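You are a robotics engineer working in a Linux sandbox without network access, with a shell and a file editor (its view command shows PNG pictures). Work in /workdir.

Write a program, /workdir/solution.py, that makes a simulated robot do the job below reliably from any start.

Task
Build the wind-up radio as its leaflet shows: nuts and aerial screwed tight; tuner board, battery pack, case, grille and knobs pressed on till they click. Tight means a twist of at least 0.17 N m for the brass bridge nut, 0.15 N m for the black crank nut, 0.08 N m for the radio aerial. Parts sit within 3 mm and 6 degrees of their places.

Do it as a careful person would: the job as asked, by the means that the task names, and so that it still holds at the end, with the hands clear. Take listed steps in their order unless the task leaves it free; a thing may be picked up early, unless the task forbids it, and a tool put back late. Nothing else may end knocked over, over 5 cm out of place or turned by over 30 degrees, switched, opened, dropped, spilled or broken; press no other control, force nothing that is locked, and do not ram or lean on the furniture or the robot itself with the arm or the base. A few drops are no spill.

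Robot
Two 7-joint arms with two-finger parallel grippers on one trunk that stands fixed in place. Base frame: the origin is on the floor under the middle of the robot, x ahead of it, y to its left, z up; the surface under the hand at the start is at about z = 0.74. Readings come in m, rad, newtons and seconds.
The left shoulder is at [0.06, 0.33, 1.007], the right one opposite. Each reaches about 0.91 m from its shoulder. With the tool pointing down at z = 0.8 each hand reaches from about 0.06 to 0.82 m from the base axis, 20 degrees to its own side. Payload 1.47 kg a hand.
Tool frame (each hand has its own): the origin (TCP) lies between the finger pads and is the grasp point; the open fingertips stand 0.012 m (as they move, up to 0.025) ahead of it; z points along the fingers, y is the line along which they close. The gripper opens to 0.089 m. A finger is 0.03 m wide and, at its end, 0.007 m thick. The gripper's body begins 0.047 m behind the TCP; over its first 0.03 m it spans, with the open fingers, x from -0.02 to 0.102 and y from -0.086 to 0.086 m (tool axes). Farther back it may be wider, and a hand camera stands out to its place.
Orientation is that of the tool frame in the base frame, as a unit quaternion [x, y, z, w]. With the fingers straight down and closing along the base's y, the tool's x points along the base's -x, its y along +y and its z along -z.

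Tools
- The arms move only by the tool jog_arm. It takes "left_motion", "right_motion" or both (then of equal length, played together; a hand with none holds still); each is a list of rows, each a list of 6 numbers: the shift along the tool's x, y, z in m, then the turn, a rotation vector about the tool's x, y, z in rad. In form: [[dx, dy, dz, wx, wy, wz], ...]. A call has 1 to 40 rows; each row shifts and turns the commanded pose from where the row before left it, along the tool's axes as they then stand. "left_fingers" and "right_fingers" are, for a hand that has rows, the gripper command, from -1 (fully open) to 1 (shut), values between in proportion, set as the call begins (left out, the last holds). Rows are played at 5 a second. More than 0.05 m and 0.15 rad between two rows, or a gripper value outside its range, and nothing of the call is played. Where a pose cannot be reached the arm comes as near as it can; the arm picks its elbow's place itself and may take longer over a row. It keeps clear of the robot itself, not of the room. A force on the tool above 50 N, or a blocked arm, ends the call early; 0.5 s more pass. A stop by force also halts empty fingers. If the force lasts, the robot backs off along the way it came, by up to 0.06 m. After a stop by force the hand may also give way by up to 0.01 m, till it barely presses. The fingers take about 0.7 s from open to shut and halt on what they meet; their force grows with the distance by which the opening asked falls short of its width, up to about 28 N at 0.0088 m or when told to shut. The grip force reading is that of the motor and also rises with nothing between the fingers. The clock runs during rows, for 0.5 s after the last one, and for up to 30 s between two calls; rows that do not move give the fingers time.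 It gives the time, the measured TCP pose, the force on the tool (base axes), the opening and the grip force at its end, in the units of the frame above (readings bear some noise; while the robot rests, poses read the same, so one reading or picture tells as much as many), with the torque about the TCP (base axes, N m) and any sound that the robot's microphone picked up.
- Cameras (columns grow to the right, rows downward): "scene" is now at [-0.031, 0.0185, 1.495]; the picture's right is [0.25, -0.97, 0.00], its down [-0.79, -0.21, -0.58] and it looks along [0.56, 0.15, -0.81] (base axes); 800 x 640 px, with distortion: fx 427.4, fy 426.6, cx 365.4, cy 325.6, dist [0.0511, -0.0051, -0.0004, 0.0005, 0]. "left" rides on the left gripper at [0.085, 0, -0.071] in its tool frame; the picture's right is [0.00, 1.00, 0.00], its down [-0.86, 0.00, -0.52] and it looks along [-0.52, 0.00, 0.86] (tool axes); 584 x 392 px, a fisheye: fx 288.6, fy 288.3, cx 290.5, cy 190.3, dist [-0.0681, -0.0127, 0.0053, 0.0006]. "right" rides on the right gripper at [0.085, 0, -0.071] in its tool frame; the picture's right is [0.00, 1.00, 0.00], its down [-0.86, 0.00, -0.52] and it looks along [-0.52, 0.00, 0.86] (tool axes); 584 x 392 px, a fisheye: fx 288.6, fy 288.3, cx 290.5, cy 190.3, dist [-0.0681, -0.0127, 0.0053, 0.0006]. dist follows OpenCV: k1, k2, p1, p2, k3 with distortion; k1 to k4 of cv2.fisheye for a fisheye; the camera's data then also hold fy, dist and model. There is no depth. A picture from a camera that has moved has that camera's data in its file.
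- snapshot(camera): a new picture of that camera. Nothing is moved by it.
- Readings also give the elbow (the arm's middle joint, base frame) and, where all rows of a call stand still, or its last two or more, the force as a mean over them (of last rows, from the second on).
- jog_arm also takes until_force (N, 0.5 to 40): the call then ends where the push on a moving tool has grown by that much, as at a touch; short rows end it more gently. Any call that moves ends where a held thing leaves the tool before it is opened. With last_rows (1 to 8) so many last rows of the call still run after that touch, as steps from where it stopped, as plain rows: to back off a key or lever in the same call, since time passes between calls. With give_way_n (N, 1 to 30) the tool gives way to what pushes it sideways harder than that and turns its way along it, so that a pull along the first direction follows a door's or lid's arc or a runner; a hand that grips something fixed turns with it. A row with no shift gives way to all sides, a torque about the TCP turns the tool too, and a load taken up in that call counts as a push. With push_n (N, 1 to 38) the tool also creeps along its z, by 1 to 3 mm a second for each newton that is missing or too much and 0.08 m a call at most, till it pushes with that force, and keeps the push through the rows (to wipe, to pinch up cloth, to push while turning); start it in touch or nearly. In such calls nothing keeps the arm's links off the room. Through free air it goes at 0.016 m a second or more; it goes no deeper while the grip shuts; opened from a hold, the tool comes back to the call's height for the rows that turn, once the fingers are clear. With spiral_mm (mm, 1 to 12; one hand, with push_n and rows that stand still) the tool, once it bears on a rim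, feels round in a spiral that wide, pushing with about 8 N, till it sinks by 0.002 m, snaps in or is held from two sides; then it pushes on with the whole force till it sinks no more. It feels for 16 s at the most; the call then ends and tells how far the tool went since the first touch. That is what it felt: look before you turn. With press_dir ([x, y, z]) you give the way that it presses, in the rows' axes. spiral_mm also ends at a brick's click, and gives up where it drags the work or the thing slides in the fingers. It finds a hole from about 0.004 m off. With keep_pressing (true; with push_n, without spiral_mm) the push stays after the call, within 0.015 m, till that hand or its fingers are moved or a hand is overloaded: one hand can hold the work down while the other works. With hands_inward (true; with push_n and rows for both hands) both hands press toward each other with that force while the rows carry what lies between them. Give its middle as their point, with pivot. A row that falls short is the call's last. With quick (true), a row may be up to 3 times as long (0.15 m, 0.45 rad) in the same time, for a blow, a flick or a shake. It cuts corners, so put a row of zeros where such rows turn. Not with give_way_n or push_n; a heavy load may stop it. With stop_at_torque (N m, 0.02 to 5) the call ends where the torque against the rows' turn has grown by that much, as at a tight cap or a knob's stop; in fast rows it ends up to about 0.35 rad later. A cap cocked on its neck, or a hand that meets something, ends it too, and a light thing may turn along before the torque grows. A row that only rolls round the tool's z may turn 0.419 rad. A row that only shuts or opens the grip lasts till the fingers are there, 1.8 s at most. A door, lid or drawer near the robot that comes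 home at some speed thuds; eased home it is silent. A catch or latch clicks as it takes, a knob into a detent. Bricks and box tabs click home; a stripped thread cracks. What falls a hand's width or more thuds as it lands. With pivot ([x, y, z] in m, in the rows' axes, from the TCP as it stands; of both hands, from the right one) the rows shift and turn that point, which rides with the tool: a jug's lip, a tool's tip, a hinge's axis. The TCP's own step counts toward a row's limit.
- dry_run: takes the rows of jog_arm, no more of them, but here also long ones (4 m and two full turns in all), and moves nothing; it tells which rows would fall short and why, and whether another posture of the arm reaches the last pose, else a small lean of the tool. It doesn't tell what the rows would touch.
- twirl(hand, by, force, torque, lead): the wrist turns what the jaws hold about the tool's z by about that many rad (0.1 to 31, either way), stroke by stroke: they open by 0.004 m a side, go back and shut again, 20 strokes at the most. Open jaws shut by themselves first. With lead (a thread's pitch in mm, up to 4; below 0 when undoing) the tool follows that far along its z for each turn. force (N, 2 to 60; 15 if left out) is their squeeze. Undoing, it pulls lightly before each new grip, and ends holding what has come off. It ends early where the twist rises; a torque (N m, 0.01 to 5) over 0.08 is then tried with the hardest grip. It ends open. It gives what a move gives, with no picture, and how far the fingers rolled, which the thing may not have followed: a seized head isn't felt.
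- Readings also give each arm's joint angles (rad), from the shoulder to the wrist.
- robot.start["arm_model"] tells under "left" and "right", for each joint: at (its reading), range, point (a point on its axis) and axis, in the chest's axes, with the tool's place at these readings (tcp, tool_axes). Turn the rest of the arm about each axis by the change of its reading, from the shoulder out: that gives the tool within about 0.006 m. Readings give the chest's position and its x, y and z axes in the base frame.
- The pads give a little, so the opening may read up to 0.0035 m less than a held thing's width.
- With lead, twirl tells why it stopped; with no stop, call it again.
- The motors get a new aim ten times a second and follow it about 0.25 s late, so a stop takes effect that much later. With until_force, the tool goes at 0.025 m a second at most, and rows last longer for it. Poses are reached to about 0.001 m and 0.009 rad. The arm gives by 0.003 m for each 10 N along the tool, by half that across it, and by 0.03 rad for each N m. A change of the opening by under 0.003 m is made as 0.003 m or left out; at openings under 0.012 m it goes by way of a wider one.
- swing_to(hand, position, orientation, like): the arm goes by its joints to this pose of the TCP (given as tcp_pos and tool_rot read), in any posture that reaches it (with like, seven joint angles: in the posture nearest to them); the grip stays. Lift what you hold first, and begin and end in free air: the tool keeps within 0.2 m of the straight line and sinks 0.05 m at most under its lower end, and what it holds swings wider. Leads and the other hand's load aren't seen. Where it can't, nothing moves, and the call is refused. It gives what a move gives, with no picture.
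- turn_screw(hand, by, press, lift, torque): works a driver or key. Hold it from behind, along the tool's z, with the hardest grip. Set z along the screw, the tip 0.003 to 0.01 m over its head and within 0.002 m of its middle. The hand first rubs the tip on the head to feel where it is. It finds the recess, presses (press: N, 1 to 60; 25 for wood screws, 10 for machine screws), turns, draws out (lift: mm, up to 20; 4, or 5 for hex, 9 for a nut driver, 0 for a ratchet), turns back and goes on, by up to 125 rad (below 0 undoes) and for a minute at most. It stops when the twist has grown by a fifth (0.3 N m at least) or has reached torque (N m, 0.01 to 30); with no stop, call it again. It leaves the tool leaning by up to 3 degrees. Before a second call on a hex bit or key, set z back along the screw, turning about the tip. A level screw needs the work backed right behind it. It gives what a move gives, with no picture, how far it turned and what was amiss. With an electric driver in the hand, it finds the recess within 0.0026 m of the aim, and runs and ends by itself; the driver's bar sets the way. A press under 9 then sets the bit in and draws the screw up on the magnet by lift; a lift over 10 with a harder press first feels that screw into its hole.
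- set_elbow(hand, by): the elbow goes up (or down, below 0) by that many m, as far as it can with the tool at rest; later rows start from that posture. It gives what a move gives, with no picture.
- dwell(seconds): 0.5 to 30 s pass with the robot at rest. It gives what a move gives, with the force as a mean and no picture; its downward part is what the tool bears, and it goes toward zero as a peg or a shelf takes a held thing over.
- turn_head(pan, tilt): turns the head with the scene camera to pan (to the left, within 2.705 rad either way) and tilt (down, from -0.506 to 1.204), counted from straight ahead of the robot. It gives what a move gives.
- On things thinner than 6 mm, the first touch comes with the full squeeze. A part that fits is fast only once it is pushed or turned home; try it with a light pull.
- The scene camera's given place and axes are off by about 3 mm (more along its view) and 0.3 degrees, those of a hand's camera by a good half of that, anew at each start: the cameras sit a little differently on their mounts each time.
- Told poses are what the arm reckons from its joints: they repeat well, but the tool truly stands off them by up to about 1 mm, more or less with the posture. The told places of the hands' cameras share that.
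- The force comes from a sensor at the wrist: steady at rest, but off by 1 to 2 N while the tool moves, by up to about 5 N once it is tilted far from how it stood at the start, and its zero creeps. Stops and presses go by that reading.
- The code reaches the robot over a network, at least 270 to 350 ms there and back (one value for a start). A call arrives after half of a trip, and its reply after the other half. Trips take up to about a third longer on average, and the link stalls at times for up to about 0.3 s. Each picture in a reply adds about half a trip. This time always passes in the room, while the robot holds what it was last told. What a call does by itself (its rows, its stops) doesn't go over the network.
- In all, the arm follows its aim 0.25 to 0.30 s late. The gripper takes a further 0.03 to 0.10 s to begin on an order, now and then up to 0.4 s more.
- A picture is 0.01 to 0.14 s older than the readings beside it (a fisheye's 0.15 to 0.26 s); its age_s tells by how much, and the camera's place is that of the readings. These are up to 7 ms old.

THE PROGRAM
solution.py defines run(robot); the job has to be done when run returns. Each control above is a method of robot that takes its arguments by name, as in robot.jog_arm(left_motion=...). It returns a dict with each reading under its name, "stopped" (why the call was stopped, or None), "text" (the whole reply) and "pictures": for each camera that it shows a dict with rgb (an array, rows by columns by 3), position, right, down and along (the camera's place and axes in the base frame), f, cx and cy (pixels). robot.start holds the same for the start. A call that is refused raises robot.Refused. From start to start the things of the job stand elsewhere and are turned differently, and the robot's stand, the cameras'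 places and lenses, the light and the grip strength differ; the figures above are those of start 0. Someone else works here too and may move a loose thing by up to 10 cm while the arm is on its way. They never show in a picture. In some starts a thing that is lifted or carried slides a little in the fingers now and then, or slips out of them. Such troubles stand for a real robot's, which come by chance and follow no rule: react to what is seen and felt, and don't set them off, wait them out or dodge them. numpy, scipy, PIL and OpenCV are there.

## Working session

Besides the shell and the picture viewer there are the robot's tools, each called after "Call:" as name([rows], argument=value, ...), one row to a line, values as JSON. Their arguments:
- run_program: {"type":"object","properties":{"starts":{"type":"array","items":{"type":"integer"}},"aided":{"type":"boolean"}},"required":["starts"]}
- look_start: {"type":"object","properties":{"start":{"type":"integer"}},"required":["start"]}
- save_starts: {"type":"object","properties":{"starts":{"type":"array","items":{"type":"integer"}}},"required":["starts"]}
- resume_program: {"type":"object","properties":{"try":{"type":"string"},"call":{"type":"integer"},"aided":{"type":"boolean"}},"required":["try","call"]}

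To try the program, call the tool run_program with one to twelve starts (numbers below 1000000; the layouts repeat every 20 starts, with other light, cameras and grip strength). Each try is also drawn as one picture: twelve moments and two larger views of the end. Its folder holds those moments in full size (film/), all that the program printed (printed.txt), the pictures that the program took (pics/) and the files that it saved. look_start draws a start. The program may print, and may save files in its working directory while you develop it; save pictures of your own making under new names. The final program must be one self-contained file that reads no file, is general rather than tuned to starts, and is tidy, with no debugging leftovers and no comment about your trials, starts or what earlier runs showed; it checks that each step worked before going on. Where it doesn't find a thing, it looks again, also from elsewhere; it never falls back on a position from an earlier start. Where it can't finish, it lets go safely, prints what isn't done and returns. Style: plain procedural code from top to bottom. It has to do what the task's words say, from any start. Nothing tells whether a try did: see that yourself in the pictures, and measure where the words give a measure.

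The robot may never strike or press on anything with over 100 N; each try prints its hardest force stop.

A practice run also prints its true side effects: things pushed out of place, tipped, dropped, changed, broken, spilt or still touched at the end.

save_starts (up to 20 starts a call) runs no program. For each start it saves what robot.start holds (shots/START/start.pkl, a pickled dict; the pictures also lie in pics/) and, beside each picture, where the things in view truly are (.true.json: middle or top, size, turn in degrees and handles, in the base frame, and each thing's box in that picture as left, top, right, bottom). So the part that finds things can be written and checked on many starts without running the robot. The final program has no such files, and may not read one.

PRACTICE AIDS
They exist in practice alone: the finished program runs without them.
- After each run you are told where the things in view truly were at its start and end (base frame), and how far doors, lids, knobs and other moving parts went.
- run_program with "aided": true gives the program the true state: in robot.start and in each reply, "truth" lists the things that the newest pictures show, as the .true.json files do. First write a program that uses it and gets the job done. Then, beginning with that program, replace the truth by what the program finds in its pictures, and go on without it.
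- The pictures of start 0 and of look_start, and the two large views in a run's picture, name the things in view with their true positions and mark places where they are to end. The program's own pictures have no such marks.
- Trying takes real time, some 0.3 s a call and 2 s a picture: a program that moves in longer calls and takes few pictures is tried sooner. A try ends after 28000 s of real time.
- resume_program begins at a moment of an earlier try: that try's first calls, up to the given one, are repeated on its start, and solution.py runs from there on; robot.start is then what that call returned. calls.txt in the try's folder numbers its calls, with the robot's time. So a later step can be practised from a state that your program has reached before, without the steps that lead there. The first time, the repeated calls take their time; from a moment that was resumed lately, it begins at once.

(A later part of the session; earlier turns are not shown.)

View /workdir/w/a.png

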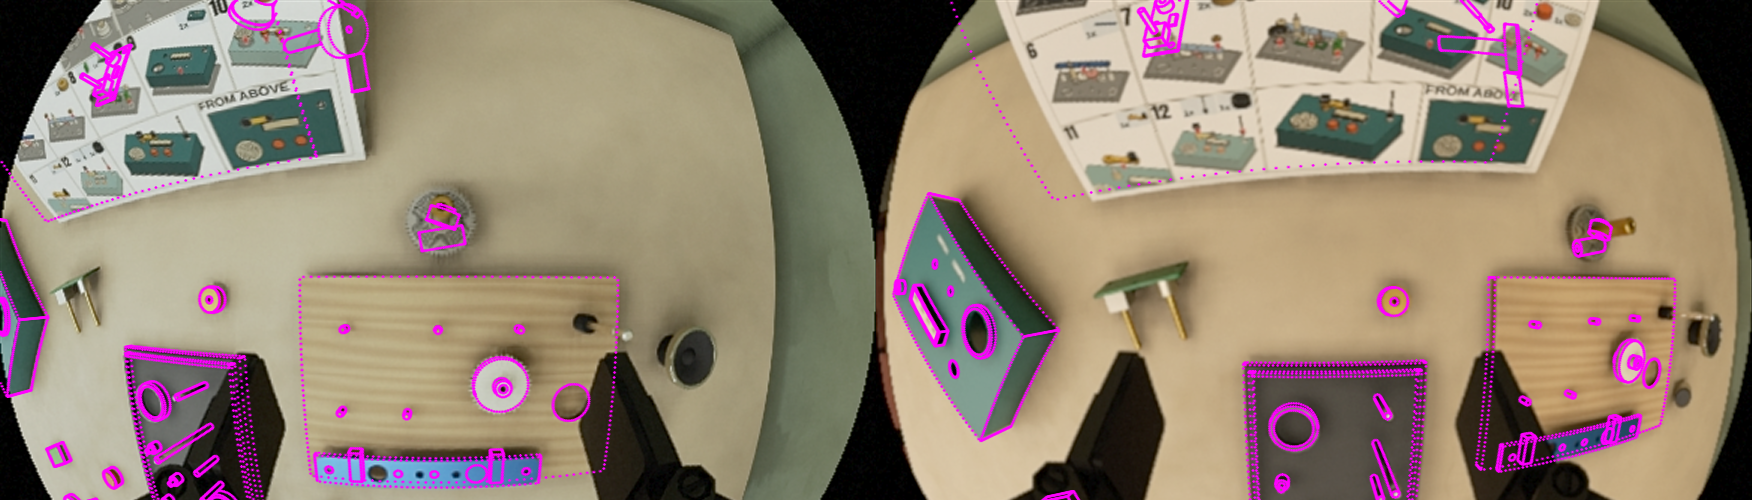

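```bash
cd /workdir/w; ls -la . src; wc -l src/*.py; cat src/a_models.py
```

```text
.:
total 19756
drwxr-xr-x 4 agent agent     4096 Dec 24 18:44 .
drwxr-xr-x 7 agent agent     4096 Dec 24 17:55 ..
drwxr-xr-x 2 agent agent     4096 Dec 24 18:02 __pycache__
-rw-r--r-- 1 agent agent  1003618 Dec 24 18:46 a.png
-rw-r--r-- 1 agent agent  1529673 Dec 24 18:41 b.png
-rw-r--r-- 1 agent agent     5639 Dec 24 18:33 ba.py
-rw-r--r-- 1 agent agent    27302 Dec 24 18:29 ba1.pkl
-rw-r--r-- 1 agent agent     1208 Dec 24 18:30 cam.pkl
-rw-r--r-- 1 agent agent 14569048 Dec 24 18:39 col.pkl
-rw-r--r-- 1 agent agent     3241 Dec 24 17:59 dev0.py
-rw-r--r-- 1 agent agent     3752 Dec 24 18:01 geo.py
-rw-r--r-- 1 agent agent     1285 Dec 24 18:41 gmm.py
-rw-r--r-- 1 agent agent     1194 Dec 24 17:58 kin.py
-rw-r--r-- 1 agent agent  2999290 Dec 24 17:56 leaf.png
-rw-r--r-- 1 agent agent     1024 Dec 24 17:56 leaf.py
-rw-r--r-- 1 agent agent     1844 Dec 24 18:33 lib.py
-rw-r--r-- 1 agent agent     1074 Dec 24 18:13 m1.py
drwxr-xr-x 2 agent agent     4096 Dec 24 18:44 src
-rw-r--r-- 1 agent agent      878 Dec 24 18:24 t1.py
-rw-r--r-- 1 agent agent      910 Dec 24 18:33 t2.py
-rw-r--r-- 1 agent agent     1152 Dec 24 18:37 t3.py
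-rw-r--r-- 1 agent agent     2523 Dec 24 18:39 t4.py
-rw-r--r-- 1 agent agent     1635 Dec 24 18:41 t5.py
-rw-r--r-- 1 agent agent     1826 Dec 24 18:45 t6.py
-rw-r--r-- 1 agent agent      970 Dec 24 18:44 t7.py

src:
total 48
drwxr-xr-x 2 agent agent  4096 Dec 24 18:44 .
drwxr-xr-x 4 agent agent  4096 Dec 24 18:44 ..
-rw-r--r-- 1 agent agent  7604 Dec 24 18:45 a_models.py
-rw-r--r-- 1 agent agent  6141 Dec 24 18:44 b_geom.py
-rw-r--r-- 1 agent agent  6232 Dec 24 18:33 c_fit.py
-rw-r--r-- 1 agent agent 13352 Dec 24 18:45 d_find.py
  115 src/a_models.py
  156 src/b_geom.py
  115 src/c_fit.py
  250 src/d_find.py
  636 total
"""Builds the wind-up radio of the leaflet.

Every part is known as a few simple solids. The hand cameras find the parts by colour and fit the solids to their
edges. A part that lies badly is laid down afresh until it can be taken the way it goes in; it is then set over its
place by sight, put in by feel, and looked at again before the next one is begun.
"""
import itertools
from types import SimpleNamespace

import cv2
import numpy as np
from scipy.spatial.transform import Rotation

MM = 0.001
TABLE = 0.74
UP = np.array([0.0, 0.0, 1.0])

# ---------------------------------------------------------------------------------------------------- the things

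# How each stuff looks beside the table top, from lit to shaded, all in hundredths: a shade's share, its brightness,
# redness and blueness (see shades), and how much its brightness and its hue vary.
COLOURS = {
    "table": [(11, 37, -5, 9, 8, 2), (29, 22, -2, 3, 6, 2), (38, 9, 1, -1, 7, 2),
              (18, -10, 3, -4, 11, 2), (4, -45, 6, -9, 21, 3)],
    "room": [(6, -11, -5, 7, 28, 8), (20, -43, -16, -3, 15, 3), (13, -62, 46, -3, 18, 6),
             (37, -76, -5, 14, 16, 2), (7, -129, -2, 7, 27, 3), (16, -197, 1, -1, 8, 3)],
    "wood": [(21, 16, 5, -7, 12, 3), (62, -9, 10, -15, 11, 2), (16, -56, 15, -22, 23, 4)],
    "paper": [(51, 38, -9, 19, 13, 3), (35, -23, -10, 8, 29, 9), (14, -81, -47, 13, 18, 7)],
    "teal": [(22, -18, -42, 20, 16, 5), (34, -47, -61, 18, 17, 4), (45, -100, -42, 3, 24, 9)],
    "blue": [(19, 30, -60, 54, 15, 6), (57, -76, -66, 62, 34, 6), (23, -103, -43, 46, 23, 10)],
    "red": [(23, -8, 59, 11, 14, 8), (23, -38, 86, 1, 11, 7), (38, -60, 106, -7, 12, 5),
            (16, -128, 100, -11, 29, 13)],
    "orange": [(29, -18, 37, -27, 22, 4), (25, -32, 49, -44, 11, 6), (46, -93, 63, -56, 35, 12)],
    "yellow": [(38, 9, 4, -49, 14, 7), (35, -7, 7, -76, 11, 7), (28, -59, 17, -88, 36, 13)],
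    "lime": [(46, -5, -43, -33, 16, 10), (40, -33, -62, -61, 14, 8), (15, -104, -48, -75, 28, 14)],
    "green": [(39, -87, -38, -31, 34, 9), (18, -88, -63, -41, 11, 6), (43, -133, -63, -54, 15, 10)],
    "white": [(48, 33, -8, 14, 9, 3), (29, 4, -4, 8, 16, 3), (23, -45, 2, -6, 21, 5)],
    "cream": [(34, 48, -10, 18, 10, 3), (47, 26, -7, 10, 10, 2), (19, -17, -3, 1, 20, 3)],
    "brass": [(27, 8, 1, -27, 34, 10), (26, -43, 15, -53, 31, 7), (25, -77, 21, -72, 24, 6),
              (23, -87, 27, -92, 16, 6)],
    "steel": [(21, -10, -7, 13, 44, 5), (24, -43, 6, -14, 23, 5), (35, -69, 0, -1, 58, 4),
              (20, -150, -4, 8, 24, 4)],
    "grey": [(37, -16, -10, 20, 29, 2), (35, -71, -7, 13, 31, 3), (28, -102, -1, -3, 45, 6)],
    "black": [(33, -109, -4, 12, 21, 3), (32, -123, -2, 1, 53, 5), (35, -174, 0, -6, 17, 12)],
    "slate": [(32, -63, -8, 19, 21, 3), (52, -105, -5, 13, 19, 3), (16, -132, 0, 1, 40, 5)],
    "hole": [(25, -56, 11, -14, 44, 6), (47, -98, -6, 14, 30, 3), (28, -163, -4, 2, 32, 7)],
}
STUFFS = list(COLOURS)


def disc(stuff, radius, z0, z1, x=0, y=0, top_radius=None):
    """An upright cylinder or cone, given in mm."""
    return [0, x * MM, y * MM, z0 * MM, z1 * MM, radius * MM, (top_radius or radius) * MM, STUFFS.index(stuff)]


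def block(stuff, length, width, z0, z1, x=0, y=0):
    """A box, given in mm."""
    return [1, x * MM, y * MM, z0 * MM, z1 * MM, length * MM / 2, width * MM / 2, STUFFS.index(stuff)]


def bore(radius, z0, z1, x=0, y=0):
    """A hole, as a plug that just shows on the faces at z0 and z1."""
    return disc("hole", radius, z0 - 0.05, z1 + 0.05, x, y)


# Each in its own frame: the origin under its middle, z up as it sits in the radio.
SHAPES = {kind: np.array(solids, np.float32) for kind, solids in {
    "chassis": [block("slate", 241, 153, 0, 11.7),
                block("slate", 230.5, 3, 11.7, 18.5, y=69.6), block("slate", 230.5, 3, 11.7, 18.5, y=-69.6),
                block("slate", 3, 136.2, 11.7, 18.5, x=113.7), block("slate", 3, 136.2, 11.7, 18.5, x=-113.7),
                disc("steel", 2.6, 11.7, 64.5, -92, 35), disc("steel", 2.6, 11.7, 111, -50, 35),
                disc("steel", 2.6, 11.7, 54.5, -15, 35), disc("steel", 2.6, 11.7, 54.5, 15, 35),
                disc("steel", 2.6, 11.7, 64.5, 74, 35),
                disc("grey", 17.4, 11.7, 21.5, 41.2, 35), bore(14.4, 11.7, 21.5, 41.2, 35),
                disc("grey", 19.9, 11.7, 21.5, -68, -35), bore(16.4, 11.7, 21.5, -68, -35),
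                disc("grey", 5.3, 11.7, 23.7, -14, -46), disc("grey", 2.5, 23.7, 32.5, -14, -46),
                disc("grey", 5.3, 11.7, 23.7, 20, -23), disc("grey", 2.5, 23.7, 32.5, 20, -23),
                disc("grey", 5.3, 11.7, 23.7, 54, -46), disc("grey", 2.5, 23.7, 32.5, 54, -46),
                block("grey", 22, 36, 11.7, 27.7, 94, -35), block("hole", 15.4, 29.4, 12, 27.75, 94, -35)],
    "case": [block("teal", 238, 150, 0, 62.7), block("black", 76, 20, 62.7, 78, 16, 16.5),
             block("paper", 71, 17, 77, 78.05, 16, 16.5),
             disc("teal", 25, 62.7, 69, -68, -35), bore(21.7, 62, 69, -68, -35), bore(8.9, 62, 62.7, -50, 35),
             bore(4.6, 62, 62.7, -3, -31), bore(4.6, 62, 62.7, 43, -31),
             disc("steel", 8, 62.7, 74, 98, 45), bore(4.8, 65, 74, 98, 45)],
    "rack": [block("wood", 270, 180, 0, 14.3), bore(16.8, 5, 14.3, 95, -18),
             disc("wood", 2.5, 14.3, 27.5, -100, -22), disc("wood", 2.5, 14.3, 27.5, -45, -22),
             disc("wood", 2.5, 14.3, 27.5, -95, 48), disc("wood", 2.5, 14.3, 27.5, -20, 48),
             disc("wood", 2.5, 14.3, 27.5, 45, 48),
             block("wood", 10, 28, 14.3, 26, -90, -72), block("wood", 10, 28, 14.3, 26, 30, -72)],
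    "leaflet": [block("paper", 424, 320, 0, 3)],
    "bridge": [block("blue", 190, 26, 0, 6), bore(3.2, 0, 6, -83), bore(8.5, 0, 6, -41), bore(3.2, 0, 6, -6),
               bore(3.2, 0, 6, 24), bore(3.2, 0, 6, 83)],
    "tuner": [block("green", 84, 38, 0, 2.5), bore(3, 0, 2.5, -34, -11), bore(3, 0, 2.5, 0, 12),
              bore(3, 0, 2.5, 34, -11), block("white", 20, 20, 2.5, 19, -23, 4), disc("steel", 8.5, 2.5, 16, 23, 4),
              disc("brass", 2.75, 19, 62, -23, 4), disc("brass", 2.75, 16, 62, 23, 4),
              block("black", 15, 7.5, 2.5, 5.5, 0, -8)],
    "battery": [block("lime", 15, 28.6, 0.3, 50), disc("steel", 3.2, 0, 1, y=-7.5), disc("steel", 3.2, 0, 1, y=7.5)],
    "red gear": [disc("red", 6.5, 0, 14.5), disc("red", 8.2, 14.5, 24), disc("red", 18.9, 24, 33), bore(3.1, 0, 33)],
    "knob": [disc("orange", 12.3, 0, 15.8), bore(3.5, 0, 10)],
    "grille": [disc("white", 28.8, 0, 12.3), bore(25.3, 0, 10)],
    "drum": [disc("grey", 25.9, 0, 12), disc("brass", 7.7, 12, 80), bore(3, 0, 80)],
    "speaker": [disc("black", 16, 0, 20), disc("steel", 12.8, 20, 41.7, top_radius=26.7), disc("steel", 27.7, 41.7, 48.3),
                disc("black", 24.5, 47, 48.35)],
    "crank": [disc("yellow", 11.5, 0, 9), bore(3.1, 0, 9), block("yellow", 46, 13.5, 0, 8, x=32.3),
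              disc("black", 7.3, 8, 29, x=48)],
    "cream gear": [disc("cream", 8.7, 0, 15), disc("cream", 21.3, 15, 24), disc("cream", 6.3, 24, 34.2),
                   bore(3.2, 0, 34.2)],
    "aerial": [disc("brass", 2.8, 0, 9), disc("black", 7.4, 9, 33), disc("steel", 3, 33, 85), disc("steel", 2.2, 85, 102),
               disc("steel", 3.6, 102, 108)],
    "dynamo": [disc("black", 13.9, 0, 3), disc("steel", 13.6, 3, 21.8), disc("brass", 7.1, 21.8, 31.8)],
    "spacer": [disc("white", 7.7, 0, 35.2), bore(3.1, 0, 35.2)],
    "brass nut": [disc("brass", 6.9, 0, 3), disc("brass", 11.6, 3, 14.2), bore(3.1, 0, 14.2)],
    "black nut": [disc("black", 12.1, 0, 16), bore(3, 0, 10)],
}.items()}
```

```bash
cd /workdir/w; cat src/b_geom.py src/c_fit.py
```

```text
# ---------------------------------------------------------------------------------------------------- geometry


def rot(vector):
    return Rotation.from_rotvec(vector).as_matrix()


def rotvec(matrix):
    return Rotation.from_matrix(matrix[:3, :3]).as_rotvec()


def frame(place=(0, 0, 0), axes=np.eye(3)):
    pose = np.eye(4)
    pose[:3, :3], pose[:3, 3] = axes, place
    return pose


def inverse(pose):
    return frame(-pose[:3, :3].T @ pose[:3, 3], pose[:3, :3].T)


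def carry(pose, points):
    return np.asarray(points) @ pose[:3, :3].T + pose[:3, 3]


def shifted(pose, by):
    return frame(pose[:3, 3] + by, pose[:3, :3])


def raised(pose, by):
    return shifted(pose, by * UP)


def turned(pose, vector, about):
    turn = rot(vector)
    return frame(turn @ (pose[:3, 3] - about) + about, turn @ pose[:3, :3])


def length(vectors):
    return np.linalg.norm(vectors, axis=-1)


def unit(vectors):
    return vectors / (length(vectors)[..., None] + 1e-12)


def tilt(pose):
    return np.arccos(np.clip(pose[2, 2], -1, 1))


def slab(start, step, low, high):
    first, second = (low - start) / step, (high - start) / step
    return np.minimum(first, second), np.maximum(first, second)


def cast(solids, starts, directions):
    """How far each ray goes until it meets a solid (inf where it doesn't), and that solid's stuff."""
    boxy, x, y, z0, z1, a, b, stuff = solids.T
    ox, oy, oz = starts[..., 0:1] - x, starts[..., 1:2] - y, starts[..., 2:3]
    dx, dy, dz = (directions[..., i:i + 1] + 1e-9 for i in range(3))
    slope = np.where(boxy, 0, (b - a) / (z1 - z0))
    radius, growth = a + slope * (oz - z0), slope * dz
    square, mixed = dx * dx + dy * dy - growth * growth, ox * dx + oy * dy - radius * growth
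    spread = mixed * mixed - square * (ox * ox + oy * oy - radius * radius)
    root = np.sqrt(np.maximum(spread, 0))
    enter, leave = (-mixed - root) / square, (-mixed + root) / square
    enter = np.where(spread < 0, np.inf, np.where((square < 0) & (growth < 0), -np.inf, enter))
    leave = np.where((square < 0) & (growth > 0), np.inf, leave)
    if boxy.any():
        (x_in, x_out), (y_in, y_out) = slab(ox, dx, -a, a), slab(oy, dy, -b, b)
        enter, leave = np.where(boxy, np.maximum(x_in, y_in), enter), np.where(boxy, np.minimum(x_out, y_out), leave)
    z_in, z_out = slab(oz, dz, z0, z1)
    enter, leave = np.maximum(enter, z_in), np.minimum(leave, z_out)
    distance = np.where((enter <= leave) & (leave > 0), enter, np.inf)
    return distance.min(-1), stuff[distance.argmin(-1)].astype(int)


def cast_at(solids, pose, starts, directions):
    return cast(solids, carry(inverse(pose), starts), directions @ pose[:3, :3])


def edges(solids, step, eye=None):
    """Points along the solids' edges and the edges' directions; with an eye also the outlines of round sides."""
    points, directions = [], []

    def line(start, end):
        count = int(np.clip(length(np.subtract(end, start)) / step, 1, 40))
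        points.append(start + (np.arange(count)[:, None] + 0.5) / count * np.subtract(end, start))
        directions.append(np.tile(unit(np.subtract(end, start)), (count, 1)))

    for boxy, x, y, z0, z1, a, b, _ in solids.astype(float):
        if boxy:
            corners = [(x - a, y - b), (x + a, y - b), (x + a, y + b), (x - a, y + b)]
            for here, there in zip(corners, corners[1:] + corners[:1]):
                line((*here, z0), (*there, z0))
                line((*here, z1), (*there, z1))
                line((*here, z0), (*here, z1))
            continue
        for radius, z in ((a, z0), (b, z1)):
            angle = np.linspace(0, 2 * np.pi, int(np.clip(2 * np.pi * radius / step, 8, 60)), endpoint=False)
            cos, sin, zero = np.cos(angle), np.sin(angle), 0 * angle
            points.append(np.stack([x + radius * cos, y + radius * sin, z + zero], 1))
            directions.append(np.stack([-sin, cos, zero], 1))
        if eye is not None:
            ratio = (a + (b - a) * (eye[2] - z0) / (z1 - z0)) / np.hypot(eye[0] - x, eye[1] - y)
            for side in (-1, 1) if abs(ratio) < 1 else ():
                angle = np.arctan2(eye[1] - y, eye[0] - x) + side * np.arccos(ratio)
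                cos, sin = 1.002 * np.cos(angle), 1.002 * np.sin(angle)
                line((x + a * cos, y + a * sin, z0), (x + b * cos, y + b * sin, z1))
    return np.concatenate(points), np.concatenate(directions)


HULLS = {kind: edges(solids, 4 * MM)[0] for kind, solids in SHAPES.items()}
MIDDLES = {kind: (hull.min(0) + hull.max(0)) / 2 for kind, hull in HULLS.items()}
RADII = {kind: length(hull - MIDDLES[kind]).max() for kind, hull in HULLS.items()}
ROUND = {kind for kind, solids in SHAPES.items() if not solids[:, :3].any()}


def middle(kind, pose):
    return carry(pose, MIDDLES[kind])


def bottom(kind, pose):
    return carry(pose, HULLS[kind])[:, 2].min()


def resting(kind, axes, place, floor):
    """The pose with these axes, the middle over the place and the lowest point on the floor."""
    pose = frame(-axes @ MIDDLES[kind] + [place[0], place[1], 0], axes)
    return raised(pose, floor - bottom(kind, pose))


CAMERA = frame([0.0851, 0, -0.0712], rot([0, -0.5434, 0]) @ rot([0, 0, np.pi / 2]))


def tip_reach(width):
    """How far the fingertips stand ahead of the tool's origin at this opening."""
    return 0.025 - 0.013 * ((width - 0.012) / 0.077) ** 2


def fingers(width):
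    """The two fingers as solids in the tool's frame."""
    half, tip = width / MM / 2, tip_reach(width) / MM
    return np.array([solid for side in (-1, 1) for solid in (
        block("black", 29.4, 7.8, tip - 38.5, tip - 2.1, y=side * (half + 4.1)),
        block("black", 20, 4.5, tip - 40, tip - 13, y=side * (half + 10.2)))])


def knuckles(width):
    """What lies behind the fingers, generously, as solids in the tool's frame."""
    half, tip = width / MM / 2, tip_reach(width) / MM
    return np.array([block("white", 50, 110, -80, -44)] + [solid for side in (-1, 1) for solid in (
        block("black", 31, 22, -70, tip - 38, y=side * (half + 11)),
        block("black", 24, 42, -70, tip - 50, y=side * (half + 35)))])


# ---------------------------------------------------------------------------------------------------- seeing


def pixels(view, points):
    """Where points show in a hand camera's picture."""
    local = (points - view.eye) @ view.axes.T
    aside = np.hypot(local[..., 0], local[..., 1]) + 1e-12
    angle = np.arctan2(aside, local[..., 2])
    bent = angle * np.polyval([*view.dist[::-1], 1], angle * angle)
    return local[..., :2] * (bent / aside)[..., None] * view.focus + view.centre


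def sight_lines(view, places):
    """The directions in which these places of the picture lie."""
    flat = (places - view.centre) / view.focus
    bent = angle = np.minimum(length(flat) + 1e-12, 1.1)
    for _ in range(8):
        angle = bent / np.polyval([*view.dist[::-1], 1], angle * angle)
    return np.concatenate([unit(flat) * np.sin(angle)[..., None], np.cos(angle)[..., None]], -1) @ view.axes


def in_picture(view, places):
    high, wide = view.rgb.shape[:2]
    return ((places[..., 1] > 4) & (places[..., 1] < high - 5) & (length(places - view.centre) < wide / 2 - 12))


def sample(image, places):
    places = places.astype(np.float32).reshape(len(places), -1, 2)
    return cv2.remap(image, places[..., 0], places[..., 1], cv2.INTER_LINEAR, borderMode=cv2.BORDER_REPLICATE)


def unhidden(view, points, screens, slack=0.3 * MM):
    """Which points no screen (solids and their pose) hides from the camera."""
    distance = length(points - view.eye)
    lines = (points - view.eye) / distance[:, None]
    seen = np.ones(len(points), bool)
    for solids, pose in screens:
        seen &= cast_at(solids, pose, view.eye, lines)[0] > distance - slack
    return seen


def find_edges(view, solids, pose, screens, reach):
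    """For the solids' edges in sight: the points, the normals in the picture, how far along them (px) the picture's
    own edges lie, and how clear those are (0 to 1)."""
    step = 3 * length(pose[:3, 3] - view.eye) / view.focus[0]
    points, directions = edges(solids, step, carry(inverse(pose), view.eye))
    points, directions = carry(pose, points), directions @ pose[:3, :3].T
    keep = in_picture(view, pixels(view, points))
    keep[keep] = unhidden(view, points[keep], [(solids, pose), *screens])
    points, directions = points[keep], directions[keep]
    if len(points) == 0:
        return points, points[:, :2], points[:, 0], points[:, 0]
    places = pixels(view, points)
    along = unit(pixels(view, points + 1e-4 * directions) - places)
    normals = along[:, ::-1] * [1, -1]
    offsets = np.arange(-reach - 1.5, reach + 1.6, 0.5)
    profile = sum(sample(view.rgb, (places + aside * along)[:, None] + offsets[:, None] * normals[:, None])
                  for aside in (-1, 0, 1)) / 3
    change = length(profile[:, 4:] - profile[:, :-4])
    peak = (change[:, 1:-1] >= change[:, :-2]) & (change[:, 1:-1] > change[:, 2:])
    merit = peak * np.sqrt(change[:, 1:-1]) * np.exp(-(offsets[3:-3] / reach) ** 2)
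    best, rows = merit.argmax(1) + 1, np.arange(len(points))
    before, top, after = (change[rows, best + i] for i in (-1, 0, 1))
    gap = offsets[best + 2] + np.clip(0.25 * (after - before) / (2 * top - before - after + 1e-9), -0.25, 0.25)
    return points, normals, gap, (merit.max(1) > 0) * top ** 2 / (top ** 2 + 0.06 ** 2)


def fit(solids, pose, views, spread, screens=(), axes=np.eye(3), reaches=(6, 4, 3, 2, 2)):
    """Moves the solids till their edges lie on those of the pictures.

    spread tells how far the pose may be off, along and about the given axes. Gives the pose and the share of the
    edges that were found where they should be."""
    pivot = edges(solids, 0.01)[0].mean(0)
    guess, share = pose, 0.0
    for reach in reaches:
        centre, rows, gaps, clarity = carry(pose, pivot), [], [], []
        for view in views:
            points, normals, gap, clear = find_edges(view, solids, pose, [*view.screens, *screens], reach)
            places = pixels(view, points)
            slopes = np.stack([((pixels(view, points + 1e-5 * axis) - places) * normals).sum(1) for axis in np.eye(3)], 1)
            rows.append(np.hstack([slopes @ axes, np.cross(points - centre, slopes) @ axes]) / 1e-5 * spread)
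            gaps.append(gap)
            clarity.append(clear)
        rows, gaps, clarity = np.concatenate(rows), np.concatenate(gaps), np.concatenate(clarity)
        if len(gaps) < 12:
            return pose, 0.0
        drift = np.concatenate([(centre - carry(guess, pivot)) @ axes, rotvec(pose @ inverse(guess)) @ axes]) / spread
        step = np.zeros(6)
        for _ in range(5):
            weight = min(1.0, 40 / len(gaps)) * clarity / (1 + ((gaps - rows @ step) / (reach / 4)) ** 2)
            step = np.linalg.solve(rows.T * weight @ rows + np.eye(6), rows.T * weight @ gaps - drift)
        share = np.mean(clarity * (np.abs(gaps - rows @ step) < 0.8))
        step *= spread
        pose = shifted(turned(pose, axes @ step[3:], centre), axes @ step[:3])
    return pose, share


def make_view(picture, width, offset):
    """A hand camera's picture with all that is needed to measure in it; offset corrects the camera's place."""
    left, _, right = np.linalg.svd(np.array([picture["right"], picture["down"], picture["along"]]))
    tool = frame(picture["position"], (left @ right).T) @ inverse(CAMERA)
    return SimpleNamespace(rgb=picture["rgb"].astype(np.float32) / 255, axes=left @ right, tool=tool,
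                           eye=picture["position"] + tool[:3, :3] @ offset, dist=np.array(picture["dist"]),
                           focus=np.array([picture["f"], picture["fy"]]),
                           centre=np.array([picture["cx"], picture["cy"]]) - 0.5,
                           width=width, screens=[(np.vstack([fingers(width), knuckles(width)]), tool)])


def camera_error(view):
    """How far the camera truly sits from where the view has it (tool axes), by the fingers in its picture."""
    bare = SimpleNamespace(**{**vars(view), "screens": [(knuckles(view.width), view.tool)]})
    pose, _ = fit(fingers(view.width), view.tool, [bare], np.array([3 * MM] * 3 + [1e-5] * 3),
                  reaches=(10, 8, 6, 4, 3, 2, 2))
    return (view.tool[:3, 3] - pose[:3, 3]) @ view.tool[:3, :3]
```

```bash
cd /workdir/w; cat src/d_find.py; cat t6.py; cat lib.py
```

```text
# ---------------------------------------------------------------------------------------------------- finding

CELL = 2 * MM
CORNER = np.array([-0.1, -0.9])
GROUND = np.stack(np.meshgrid(np.arange(620), np.arange(1000), indexing="ij"), -1) * CELL + CORNER
FURNISHINGS = ("chassis", "case", "rack", "leaflet")
LEAFLET_LEAN = np.radians(60)
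TELLTALES = {"drum": ["grey", "brass"], "speaker": ["black", "steel"], "dynamo": ["black", "steel", "brass"],
             "aerial": ["black"]}


def cells(points):
    index = np.rint((points[..., :2] - CORNER) / CELL).astype(int)
    return np.clip(index[..., 0], 0, GROUND.shape[0] - 1), np.clip(index[..., 1], 0, GROUND.shape[1] - 1)


def shades(view):
    """Brightness, redness and blueness of the view's rays, as logarithms beside those of the bare table."""
    rgb = cv2.GaussianBlur(view.rgb, (0, 0), 0.8)[::2, ::2].reshape(-1, 3)
    mix = np.array([[1 / 3, 1 / 3, 1 / 3], [1, -1, 0], [0, -1, 1]], np.float32).T
    bare = np.log(rgb[(view.stuff == STUFFS.index("table")) & (view.depth > 0)][::3] + 0.02)
    table = np.log([0.66, 0.58, 0.44])
    for spread in np.linspace([0.3, 0.12, 0.15], [0.2, 0.04, 0.05], 6):
        weight = np.exp(-0.5 * length((bare - table) @ mix / spread) ** 2)
        table = (weight @ bare + table) / (weight.sum() + 1)
    return np.log(rgb / (np.exp(table) - 0.02).astype(np.float32) + 0.12) @ mix


def colour_odds(shade):
    """For each shade and each stuff, how well they go together."""
    odds = []
    for rows in COLOURS.values():
        rows = np.array(rows, np.float32) / 100
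        spread = rows[:, [4, 5, 5]]
        apart = sum(((shade[:, i, None] - rows[:, i + 1]) / spread[:, i]) ** 2 for i in range(3))
        odds.append((1 + apart / 8) ** -5.5 @ (rows[:, 0] / spread.prod(1)))
    return np.stack(odds, 1) + 1


def blank(view, rays, spread):
    view.depth[cv2.dilate(np.uint8(rays).reshape(view.size), np.ones((spread, spread))).ravel() > 0] = 0


def paint(view, kind, pose):
    """Notes in the view which of its rays this thing accounts for. The leaflet's pictures count for nothing."""
    if kind == "leaflet":
        return blank(view, np.isfinite(cast_at(SHAPES[kind], pose, view.eye, view.lines)[0]), 9)
    way = middle(kind, pose) - view.eye
    cone = np.sqrt(1 - (RADII[kind] / length(way)) ** 2) if length(way) > RADII[kind] else -1
    rays = np.flatnonzero((view.lines @ unit(way) > cone) & (view.depth > 0))
    distance, stuff = cast_at(SHAPES[kind], pose, view.eye, view.lines[rays])
    front = distance < view.depth[rays]
    view.depth[rays[front]] = distance[front]
    view.stuff[rays[front]] = stuff[front]


def study(view, table, things):
    """Casts a ray through every second pixel, and notes what is known to lie there and what the colour says."""
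    places = np.stack(np.meshgrid(np.arange(0.0, view.rgb.shape[1], 2), np.arange(0.0, view.rgb.shape[0], 2)), -1)
    view.size, places = places.shape[:2], places.reshape(-1, 2)
    view.lines = sight_lines(view, places).astype(np.float32)
    view.depth = (TABLE - 5 * MM - view.eye[2]) / np.minimum(view.lines[:, 2], -0.01)
    on_table = table[cells(view.eye + view.lines * view.depth[:, None])]
    view.stuff = np.where(on_table, STUFFS.index("table"), STUFFS.index("room"))
    view.depth[~on_table] = 1
    view.depth[~in_picture(view, places)] = 0
    for screen in view.screens:
        blank(view, np.isfinite(cast_at(*screen, view.eye, view.lines)[0]), 3)
    for thing in things:
        paint(view, thing.kind, thing.pose)
    if not hasattr(view, "odds"):
        view.odds = colour_odds(shades(view))


def gains(view, rays=slice(None)):
    """How much better each stuff would explain these rays' colours than what is known to lie there, or anything."""
    odds = view.odds[rays]
    others = np.take_along_axis(odds, view.stuff[rays, None], 1) + 0.5 * odds.mean(1, keepdims=True)
    return np.clip(np.log(odds / others), -2.5, 2.5)


def from_above(views, values, height):
    """The mean of the views' values (one for each ray) over every second cell of the ground."""
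    total = weight = 1e-9
    for view, value in zip(views, values):
        if getattr(view, "height", None) != height:
            points = np.insert(GROUND[::2, ::2], 2, TABLE + height, -1)
            view.height, view.ground = height, pixels(view, points) / 2
            view.nearness = in_picture(view, 2 * view.ground) / length(points - view.eye) ** 4
        seen = (view.depth > 0).astype(np.float32)
        both = sample(np.stack([seen * value, seen], 1).reshape(*view.size, 2).astype(np.float32), view.ground)
        total, weight = total + both[..., 0] * view.nearness, weight + both[..., 1] * view.nearness
    return total / (weight + 1)


def find_table(views):
    """The cells of the ground that the table top covers."""
    for view in views:
        study(view, (GROUND[..., 0] > 0.25) & (length(GROUND) < 0.9), [])
    likeness = [np.log(view.odds[:, STUFFS.index("table")] / view.odds[:, STUFFS.index("room")]) for view in views]
    top = cv2.morphologyEx(np.uint8(from_above(views, likeness, 0) > 1), cv2.MORPH_OPEN, np.ones((7, 7)))
    outline = max(cv2.findContours(top, cv2.RETR_EXTERNAL, cv2.CHAIN_APPROX_NONE)[0], key=cv2.contourArea)
    return cv2.fillConvexPoly(np.zeros(GROUND.shape[:2], np.uint8), 2 * cv2.convexHull(outline), 1) > 0


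def likely_places(kind, views, allowed, count):
    """The places on the ground where most unexplained colour of this kind of thing shows."""
    stuffs = [STUFFS.index(stuff) for stuff in TELLTALES.get(kind, [STUFFS[int(SHAPES[kind][0, 7])]])]
    votes = from_above(views, [np.maximum(gains(view)[:, stuffs].max(1), -0.5) for view in views], 0.018)
    reach = np.sort(np.ptp(HULLS[kind], axis=0))[1] / 3
    votes = cv2.GaussianBlur(votes, (0, 0), reach / (2 * CELL)) * allowed[::2, ::2]
    places = []
    while len(places) < count and votes.max() > 0:
        places.append(GROUND[::2, ::2].reshape(-1, 2)[votes.argmax()])
        votes[length(GROUND[::2, ::2] - places[-1]) < max(2 * reach, 0.02)] = 0
    return places


def evidence(views, centre, radius, count):
    """About count rays that pass near the centre: their starts, directions, depths, gains and the areas they stand for."""
    bundles = []
    for view in views:
        way = centre - view.eye
        rays = np.flatnonzero(view.lines @ unit(way) > length(way) / np.hypot(length(way), 1.1 * radius))
        seen = np.sum(view.depth[rays] > 0) * (2 * length(way) / view.focus[0] / radius) ** 2 / np.pi
        bundles.append((min(seen, 1) ** 2 / length(way), view, rays[view.depth[rays] > 0], length(way)))
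    bundles = [bundle for bundle in sorted(bundles, key=lambda bundle: -bundle[0])[:4] if len(bundle[2])]
    columns = []
    for _, view, rays, distance in bundles:
        some = np.random.default_rng(0).permutation(rays)[:count // len(bundles)]
        area = (2 * distance / view.focus[0]) ** 2 * len(rays) / len(some) / len(bundles)
        columns.append((np.tile(view.eye, (len(some), 1)), view.lines[some], view.depth[some], gains(view, some),
                        np.full(len(some), area)))
    return [np.concatenate(column).astype(np.float32) for column in zip(*columns)]


def merits(kind, poses, rays):
    """For each pose, the gain summed over the area that the thing would cover, and that area."""
    if not rays:
        return np.zeros(len(poses)), np.zeros(len(poses))
    starts, directions, depths, gain, areas = rays
    poses = poses.astype(np.float32)
    distance, stuff = cast(SHAPES[kind], (starts - poses[:, None, :3, 3]) @ poses[:, :3, :3], directions @ poses[:, :3, :3])
    covered = (distance < depths + 3 * MM) * areas
    return (covered * gain[np.arange(len(gain)), stuff]).sum(1), covered.sum(1)


def attitudes(kind):
    """A spread of the ways in which this kind of thing may lie."""
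    if kind == "leaflet":
        return np.array([rot([0, 0, yaw - np.pi / 2]) @ rot([LEAFLET_LEAN, 0, 0]) for yaw in np.linspace(-0.4, 0.4, 9)])
    if kind in ROUND:
        tilts = [[0, angle, 0] for angle in np.radians([30, 60, 90, 120, 150])]
        ends = [np.eye(3), rot([0, np.pi, 0])] * 4
    else:
        rolls = {"tuner": [-110, 110, 180], "crank": [-90, 90, 180], "battery": [90]}.get(kind, [])
        tilts = [[angle, 0, 0] for angle in np.radians([0, *rolls])] + [[0, np.pi / 2, 0]] * (kind == "battery")
        ends = []
    yaws = np.linspace(0, 2 * np.pi, 10 if kind in ROUND else 16, endpoint=False)
    return np.array(ends + [rot([0, 0, yaw]) @ rot(tip) for tip in tilts for yaw in yaws])


def poses_at(kind, axes, places):
    """Poses with these axes, and with the middle over and the lowest point as high as these places."""
    hull = HULLS[kind] - MIDDLES[kind]
    poses = np.tile(np.eye(4), (len(axes), 1, 1))
    poses[:, :3, :3] = axes
    poses[:, :3, 3] = places - axes @ MIDDLES[kind] - np.outer((axes[:, 2] @ hull.T).min(1), UP)
    return poses


def search(kind, views, place):
    """The few poses that suit the colours best for a thing that lies about here, by trial and selection."""
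    random = np.random.default_rng(1)
    slim = np.ptp(HULLS[kind], axis=0).max() > 0.06
    rays = evidence(views, place + UP * min(RADII[kind], 0.03) * 0.6, 1.25 * RADII[kind] + 6 * MM, 1400 if slim else 700)
    axes = attitudes(kind)
    places = np.tile(place, (len(axes), 1))
    loose = kind not in FURNISHINGS
    for size, keep in zip((1, 0.8, 0.6, 0.45, 0.3, 0.2, 0.12), (32, 16, 10, 6, 4, 3, 3)):
        brood = (len(axes), max((150 if loose else 70) // len(axes), 3))
        scatter = size * random.normal(size=(6, *brood)) * (np.arange(brood[1]) > 0)
        scatter[[2, 3, 4]] *= loose * (size < 1) * (random.random(brood) < 0.5)
        moves = scatter[:3].transpose(1, 2, 0) * [0.25 * RADII[kind], 0.25 * RADII[kind], 6 * MM]
        turns = scatter[3:].transpose(1, 2, 0) * [0.3, 0.3, 0.25]
        axes = (rot(turns.reshape(-1, 3)).reshape(*brood, 3, 3) @ axes[:, None]).reshape(-1, 3, 3)
        places = (places[:, None] + moves).reshape(-1, 3)
        merit = merits(kind, poses_at(kind, axes, places), rays)[0].reshape(brood)
        best = (merit.argmax(1) + np.arange(brood[0]) * brood[1])[np.argsort(-merit.max(1))[:keep]]
        axes, places = axes[best], places[best]
    return poses_at(kind, axes, places), merit.max()


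def heights(things, margin=0):
    """How high each cell of the ground is built up."""
    top = np.full(GROUND.shape[:2], TABLE, np.float32)
    for thing in things:
        (left, right), (low, high) = cells(np.percentile(carry(thing.pose, HULLS[thing.kind]), [0, 100], axis=0))
        patch = np.s_[max(left - 1, 0):right + 2, max(low - 1, 0):high + 2]
        drop = cast_at(SHAPES[thing.kind], thing.pose, np.insert(GROUND[patch], 2, 1.5, -1), -UP)[0]
        top[patch] = np.maximum(top[patch], 1.5 - drop)
        points = carry(thing.pose, HULLS[thing.kind])
        np.maximum.at(top, cells(points), points[:, 2].astype(np.float32))
    return widened(top, margin)


def widened(field, margin):
    size = 2 * int(round(margin / CELL)) + 1
    return cv2.dilate(field, cv2.getStructuringElement(cv2.MORPH_ELLIPSE, (size, size)))


def levelled(kind, pose):
    """The pose set straight, if it is nearly flat on a face or lies nearly level on a straight side."""
    up = pose[2, :3]
    level = np.where(np.abs(up) > 0.985, np.sign(up), 0)
    if kind in ROUND and not level[2]:
        level = unit(up * [1, 1, 0]) * (abs(up[2]) < 0.14 and kind in ("spacer", "dynamo", "knob", "black nut"))
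    if not level.any():
        return None
    return turned(pose, np.cross(pose[:3, :3] @ level, UP), middle(kind, pose))


def refine(kind, pose, views, others, floors):
    """Fits a roughly known pose to the edges, and settles it on a floor where that fits as well. Gives its merit too."""
    centre = middle(kind, pose)
    views = sorted((view for view in views if in_picture(view, pixels(view, centre))),
                   key=lambda view: length(view.eye - centre))[:5]
    screens = [(SHAPES[other.kind], other.pose) for other in others
               if length(middle(other.kind, other.pose) - centre) < RADII[other.kind] + RADII[kind] + 0.05]
    flat = np.array([8 * MM, 8 * MM, 0.5 * MM, 1e-4, 1e-4, 0.1])
    if kind == "leaflet":
        return pose, merits(kind, pose[None], evidence(views, centre, RADII[kind], 3000))[0][0]
    if kind in FURNISHINGS:
        tries = [fit(SHAPES[kind], start, views, flat, screens, reaches=(12, 8, 6, 4, 3, 2))
                 for start in (pose, turned(pose, np.pi * UP, centre))]
    else:
        tries = [fit(SHAPES[kind], pose, views, np.array([5 * MM] * 3 + [0.2] * 3), screens, reaches=(5, 4, 3, 2, 2))]
        level = levelled(kind, tries[0][0])
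        if level is not None:
            floor = min(floors, key=lambda floor: abs(floor - bottom(kind, level)))
            if abs(floor - bottom(kind, level)) < 5 * MM:
                tries.append(fit(SHAPES[kind], raised(level, floor - bottom(kind, level)), views, flat, screens,
                                 reaches=(3, 2, 2)))
    poses, shares = map(np.array, zip(*tries))
    merit = merits(kind, poses, evidence(views, centre, RADII[kind] + 5 * MM, 4000))[0] * (0.5 + shares)
    if kind not in FURNISHINGS:
        merit[1:] *= 1.15
    return poses[merit.argmax()], merit.max()
from ba import *
ims=[]
for s in map(int,sys.argv[1:]):
    V=[v for v in load('005',s) if v.tag=='survey']; t00=time.time()
    table=find_table(V)
    for v in V: study(v,table,[])
    allowed=widened(np.uint8(table),.02); T=[(truepose(t)[0],t) for t in truth(s)]; found=[]
    for k in ['case','chassis','rack','leaflet','bridge','tuner','battery','red gear','knob','knob','crank','speaker','drum','grille','cream gear','dynamo','brass nut','brass nut','spacer','spacer','black nut','aerial']:
        t0=time.time(); R=[]; H=heights([f for f in found if f.kind=='rack'])
        for p in likely_places(k,V,allowed,2 if k in FURNISHINGS else 3):
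            R.append(search(k,V,np.array([*p,H[cells(p)]])))
        R.sort(key=lambda r:-r[1]); F=[refine(k,P,V,found,[.74,.7543,.766]) for P in R[0][0][:1 if k in FURNISHINGS else 3]]; P,m0=max(F,key=lambda f:f[1]); found.append(SimpleNamespace(kind=k,pose=P))
        m,a=merits(k,P[None],evidence(V,middle(k,P),RADII[k],3000))
        for v in V: paint(v,k,P)
        if k=='leaflet': allowed*=heights(found[-1:],.02)==TABLE
        ts=[t for kk,t in T if kk==k]; e=''; bad=not ts and (tilt(P)>.01) and k!='leaflet'
        if ts: t=min(ts,key=lambda t:length(middle(k,P)-t['centre'])); e=((middle(k,P)-t['centre'])*1e3).round(),t['tilt']; bad=length(e[0])>2.5 or abs(np.degrees(tilt(P))-t['tilt'])>4 or (k not in ROUND and t['tilt']==0 and length(rotvec(P@inverse(truepose(t)[1])))>.05)
        if bad or len(sys.argv)==2: print(s,k,[round(r[1]*1e6) for r in R],'q %.2f'%(m/a)[0],'tilt %d'%np.degrees(tilt(P)),*e,'%.1fs'%(time.time()-t0),'BAD'*bool(bad))
    print(s,'took',time.time()-t00); pickle.dump(found,open(f'/tmp/found{s}.pkl','wb'))
    ims+=[overlay(V[i],[(SHAPES[f.kind],f.pose) for f in found],z=1.5,crop=False)[:500] for i in (2,6)]
sheet(ims[:4],2,'a.png')
import glob,sys,os,pickle,json,time
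for _f in sorted(glob.glob('/workdir/w/src/*.py')): exec(compile(open(_f).read(),_f,'exec'))
from PIL import Image
from geo import sheet
np.set_printoptions(precision=2,suppress=True,linewidth=170)
def shotview(x,off=np.zeros(3),own=True):
    v=make_view(x['pic'],x['w'],off); v.told=frame(*x['tool']); v.tag=x['tag']; v.name=x['name']; v.hand=x.get('hand'); v.width=x['w']; return v
def truth(s):
    return json.load(open(f'/workdir/shots/{s%20}/pics/000_scene.true.json'))['things']
KIND={'radio chassis':'chassis','spring drum':'drum','cream gear':'cream gear','red gear':'red gear','small dynamo':'dynamo','white spacer':'spacer','blue gear bridge':'bridge','small loudspeaker':'speaker','yellow crank':'crank','brass bridge nut':'brass nut','tuner board':'tuner','green battery pack':'battery','teal radio case':'case','speaker grille':'grille'}
def truepose(t):
    k=KIND[t['name']]; R=rot([0,0,np.radians(t['yaw'])]); return k,frame(np.array(t['centre'])-R@MIDDLES[k],R)
def overlay(v,items,z=3,pad=12,gamma=.7,crop=True,size=None):
    im=(255*np.clip(v.rgb,0,1)**gamma).astype(np.uint8); P=[]
    for solids,pose in items:
        pts,_=edges(solids,.0015,carry(inverse(pose),v.eye)); pts=carry(pose,pts)
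        pts=pts[unhidden(v,pts,[(solids,pose)])]; P.append(pixels(v,pts))
    P=np.concatenate(P) if P else np.zeros((0,2)); x0=y0=0
    if crop and len(P):
        c=(P.min(0)+P.max(0))/2; h=(P.max(0)-P.min(0))/2+pad
        if size: h=h.max()*np.ones(2); z=size/2/h[0]
        x0,y0=c-h; W,H=(2*h*z).astype(int)
    else: W,H=int(im.shape[1]*z),int(im.shape[0]*z)
    im=cv2.warpAffine(im,np.array([[z,0,-x0*z],[0,z,-y0*z]],float),(int(W),int(H)),flags=cv2.INTER_CUBIC)
    for p in P: cv2.circle(im,(int((p[0]-x0)*z*16),int((p[1]-y0)*z*16)),12,(255,0,255),-1,cv2.LINE_AA,4)
    return im
```

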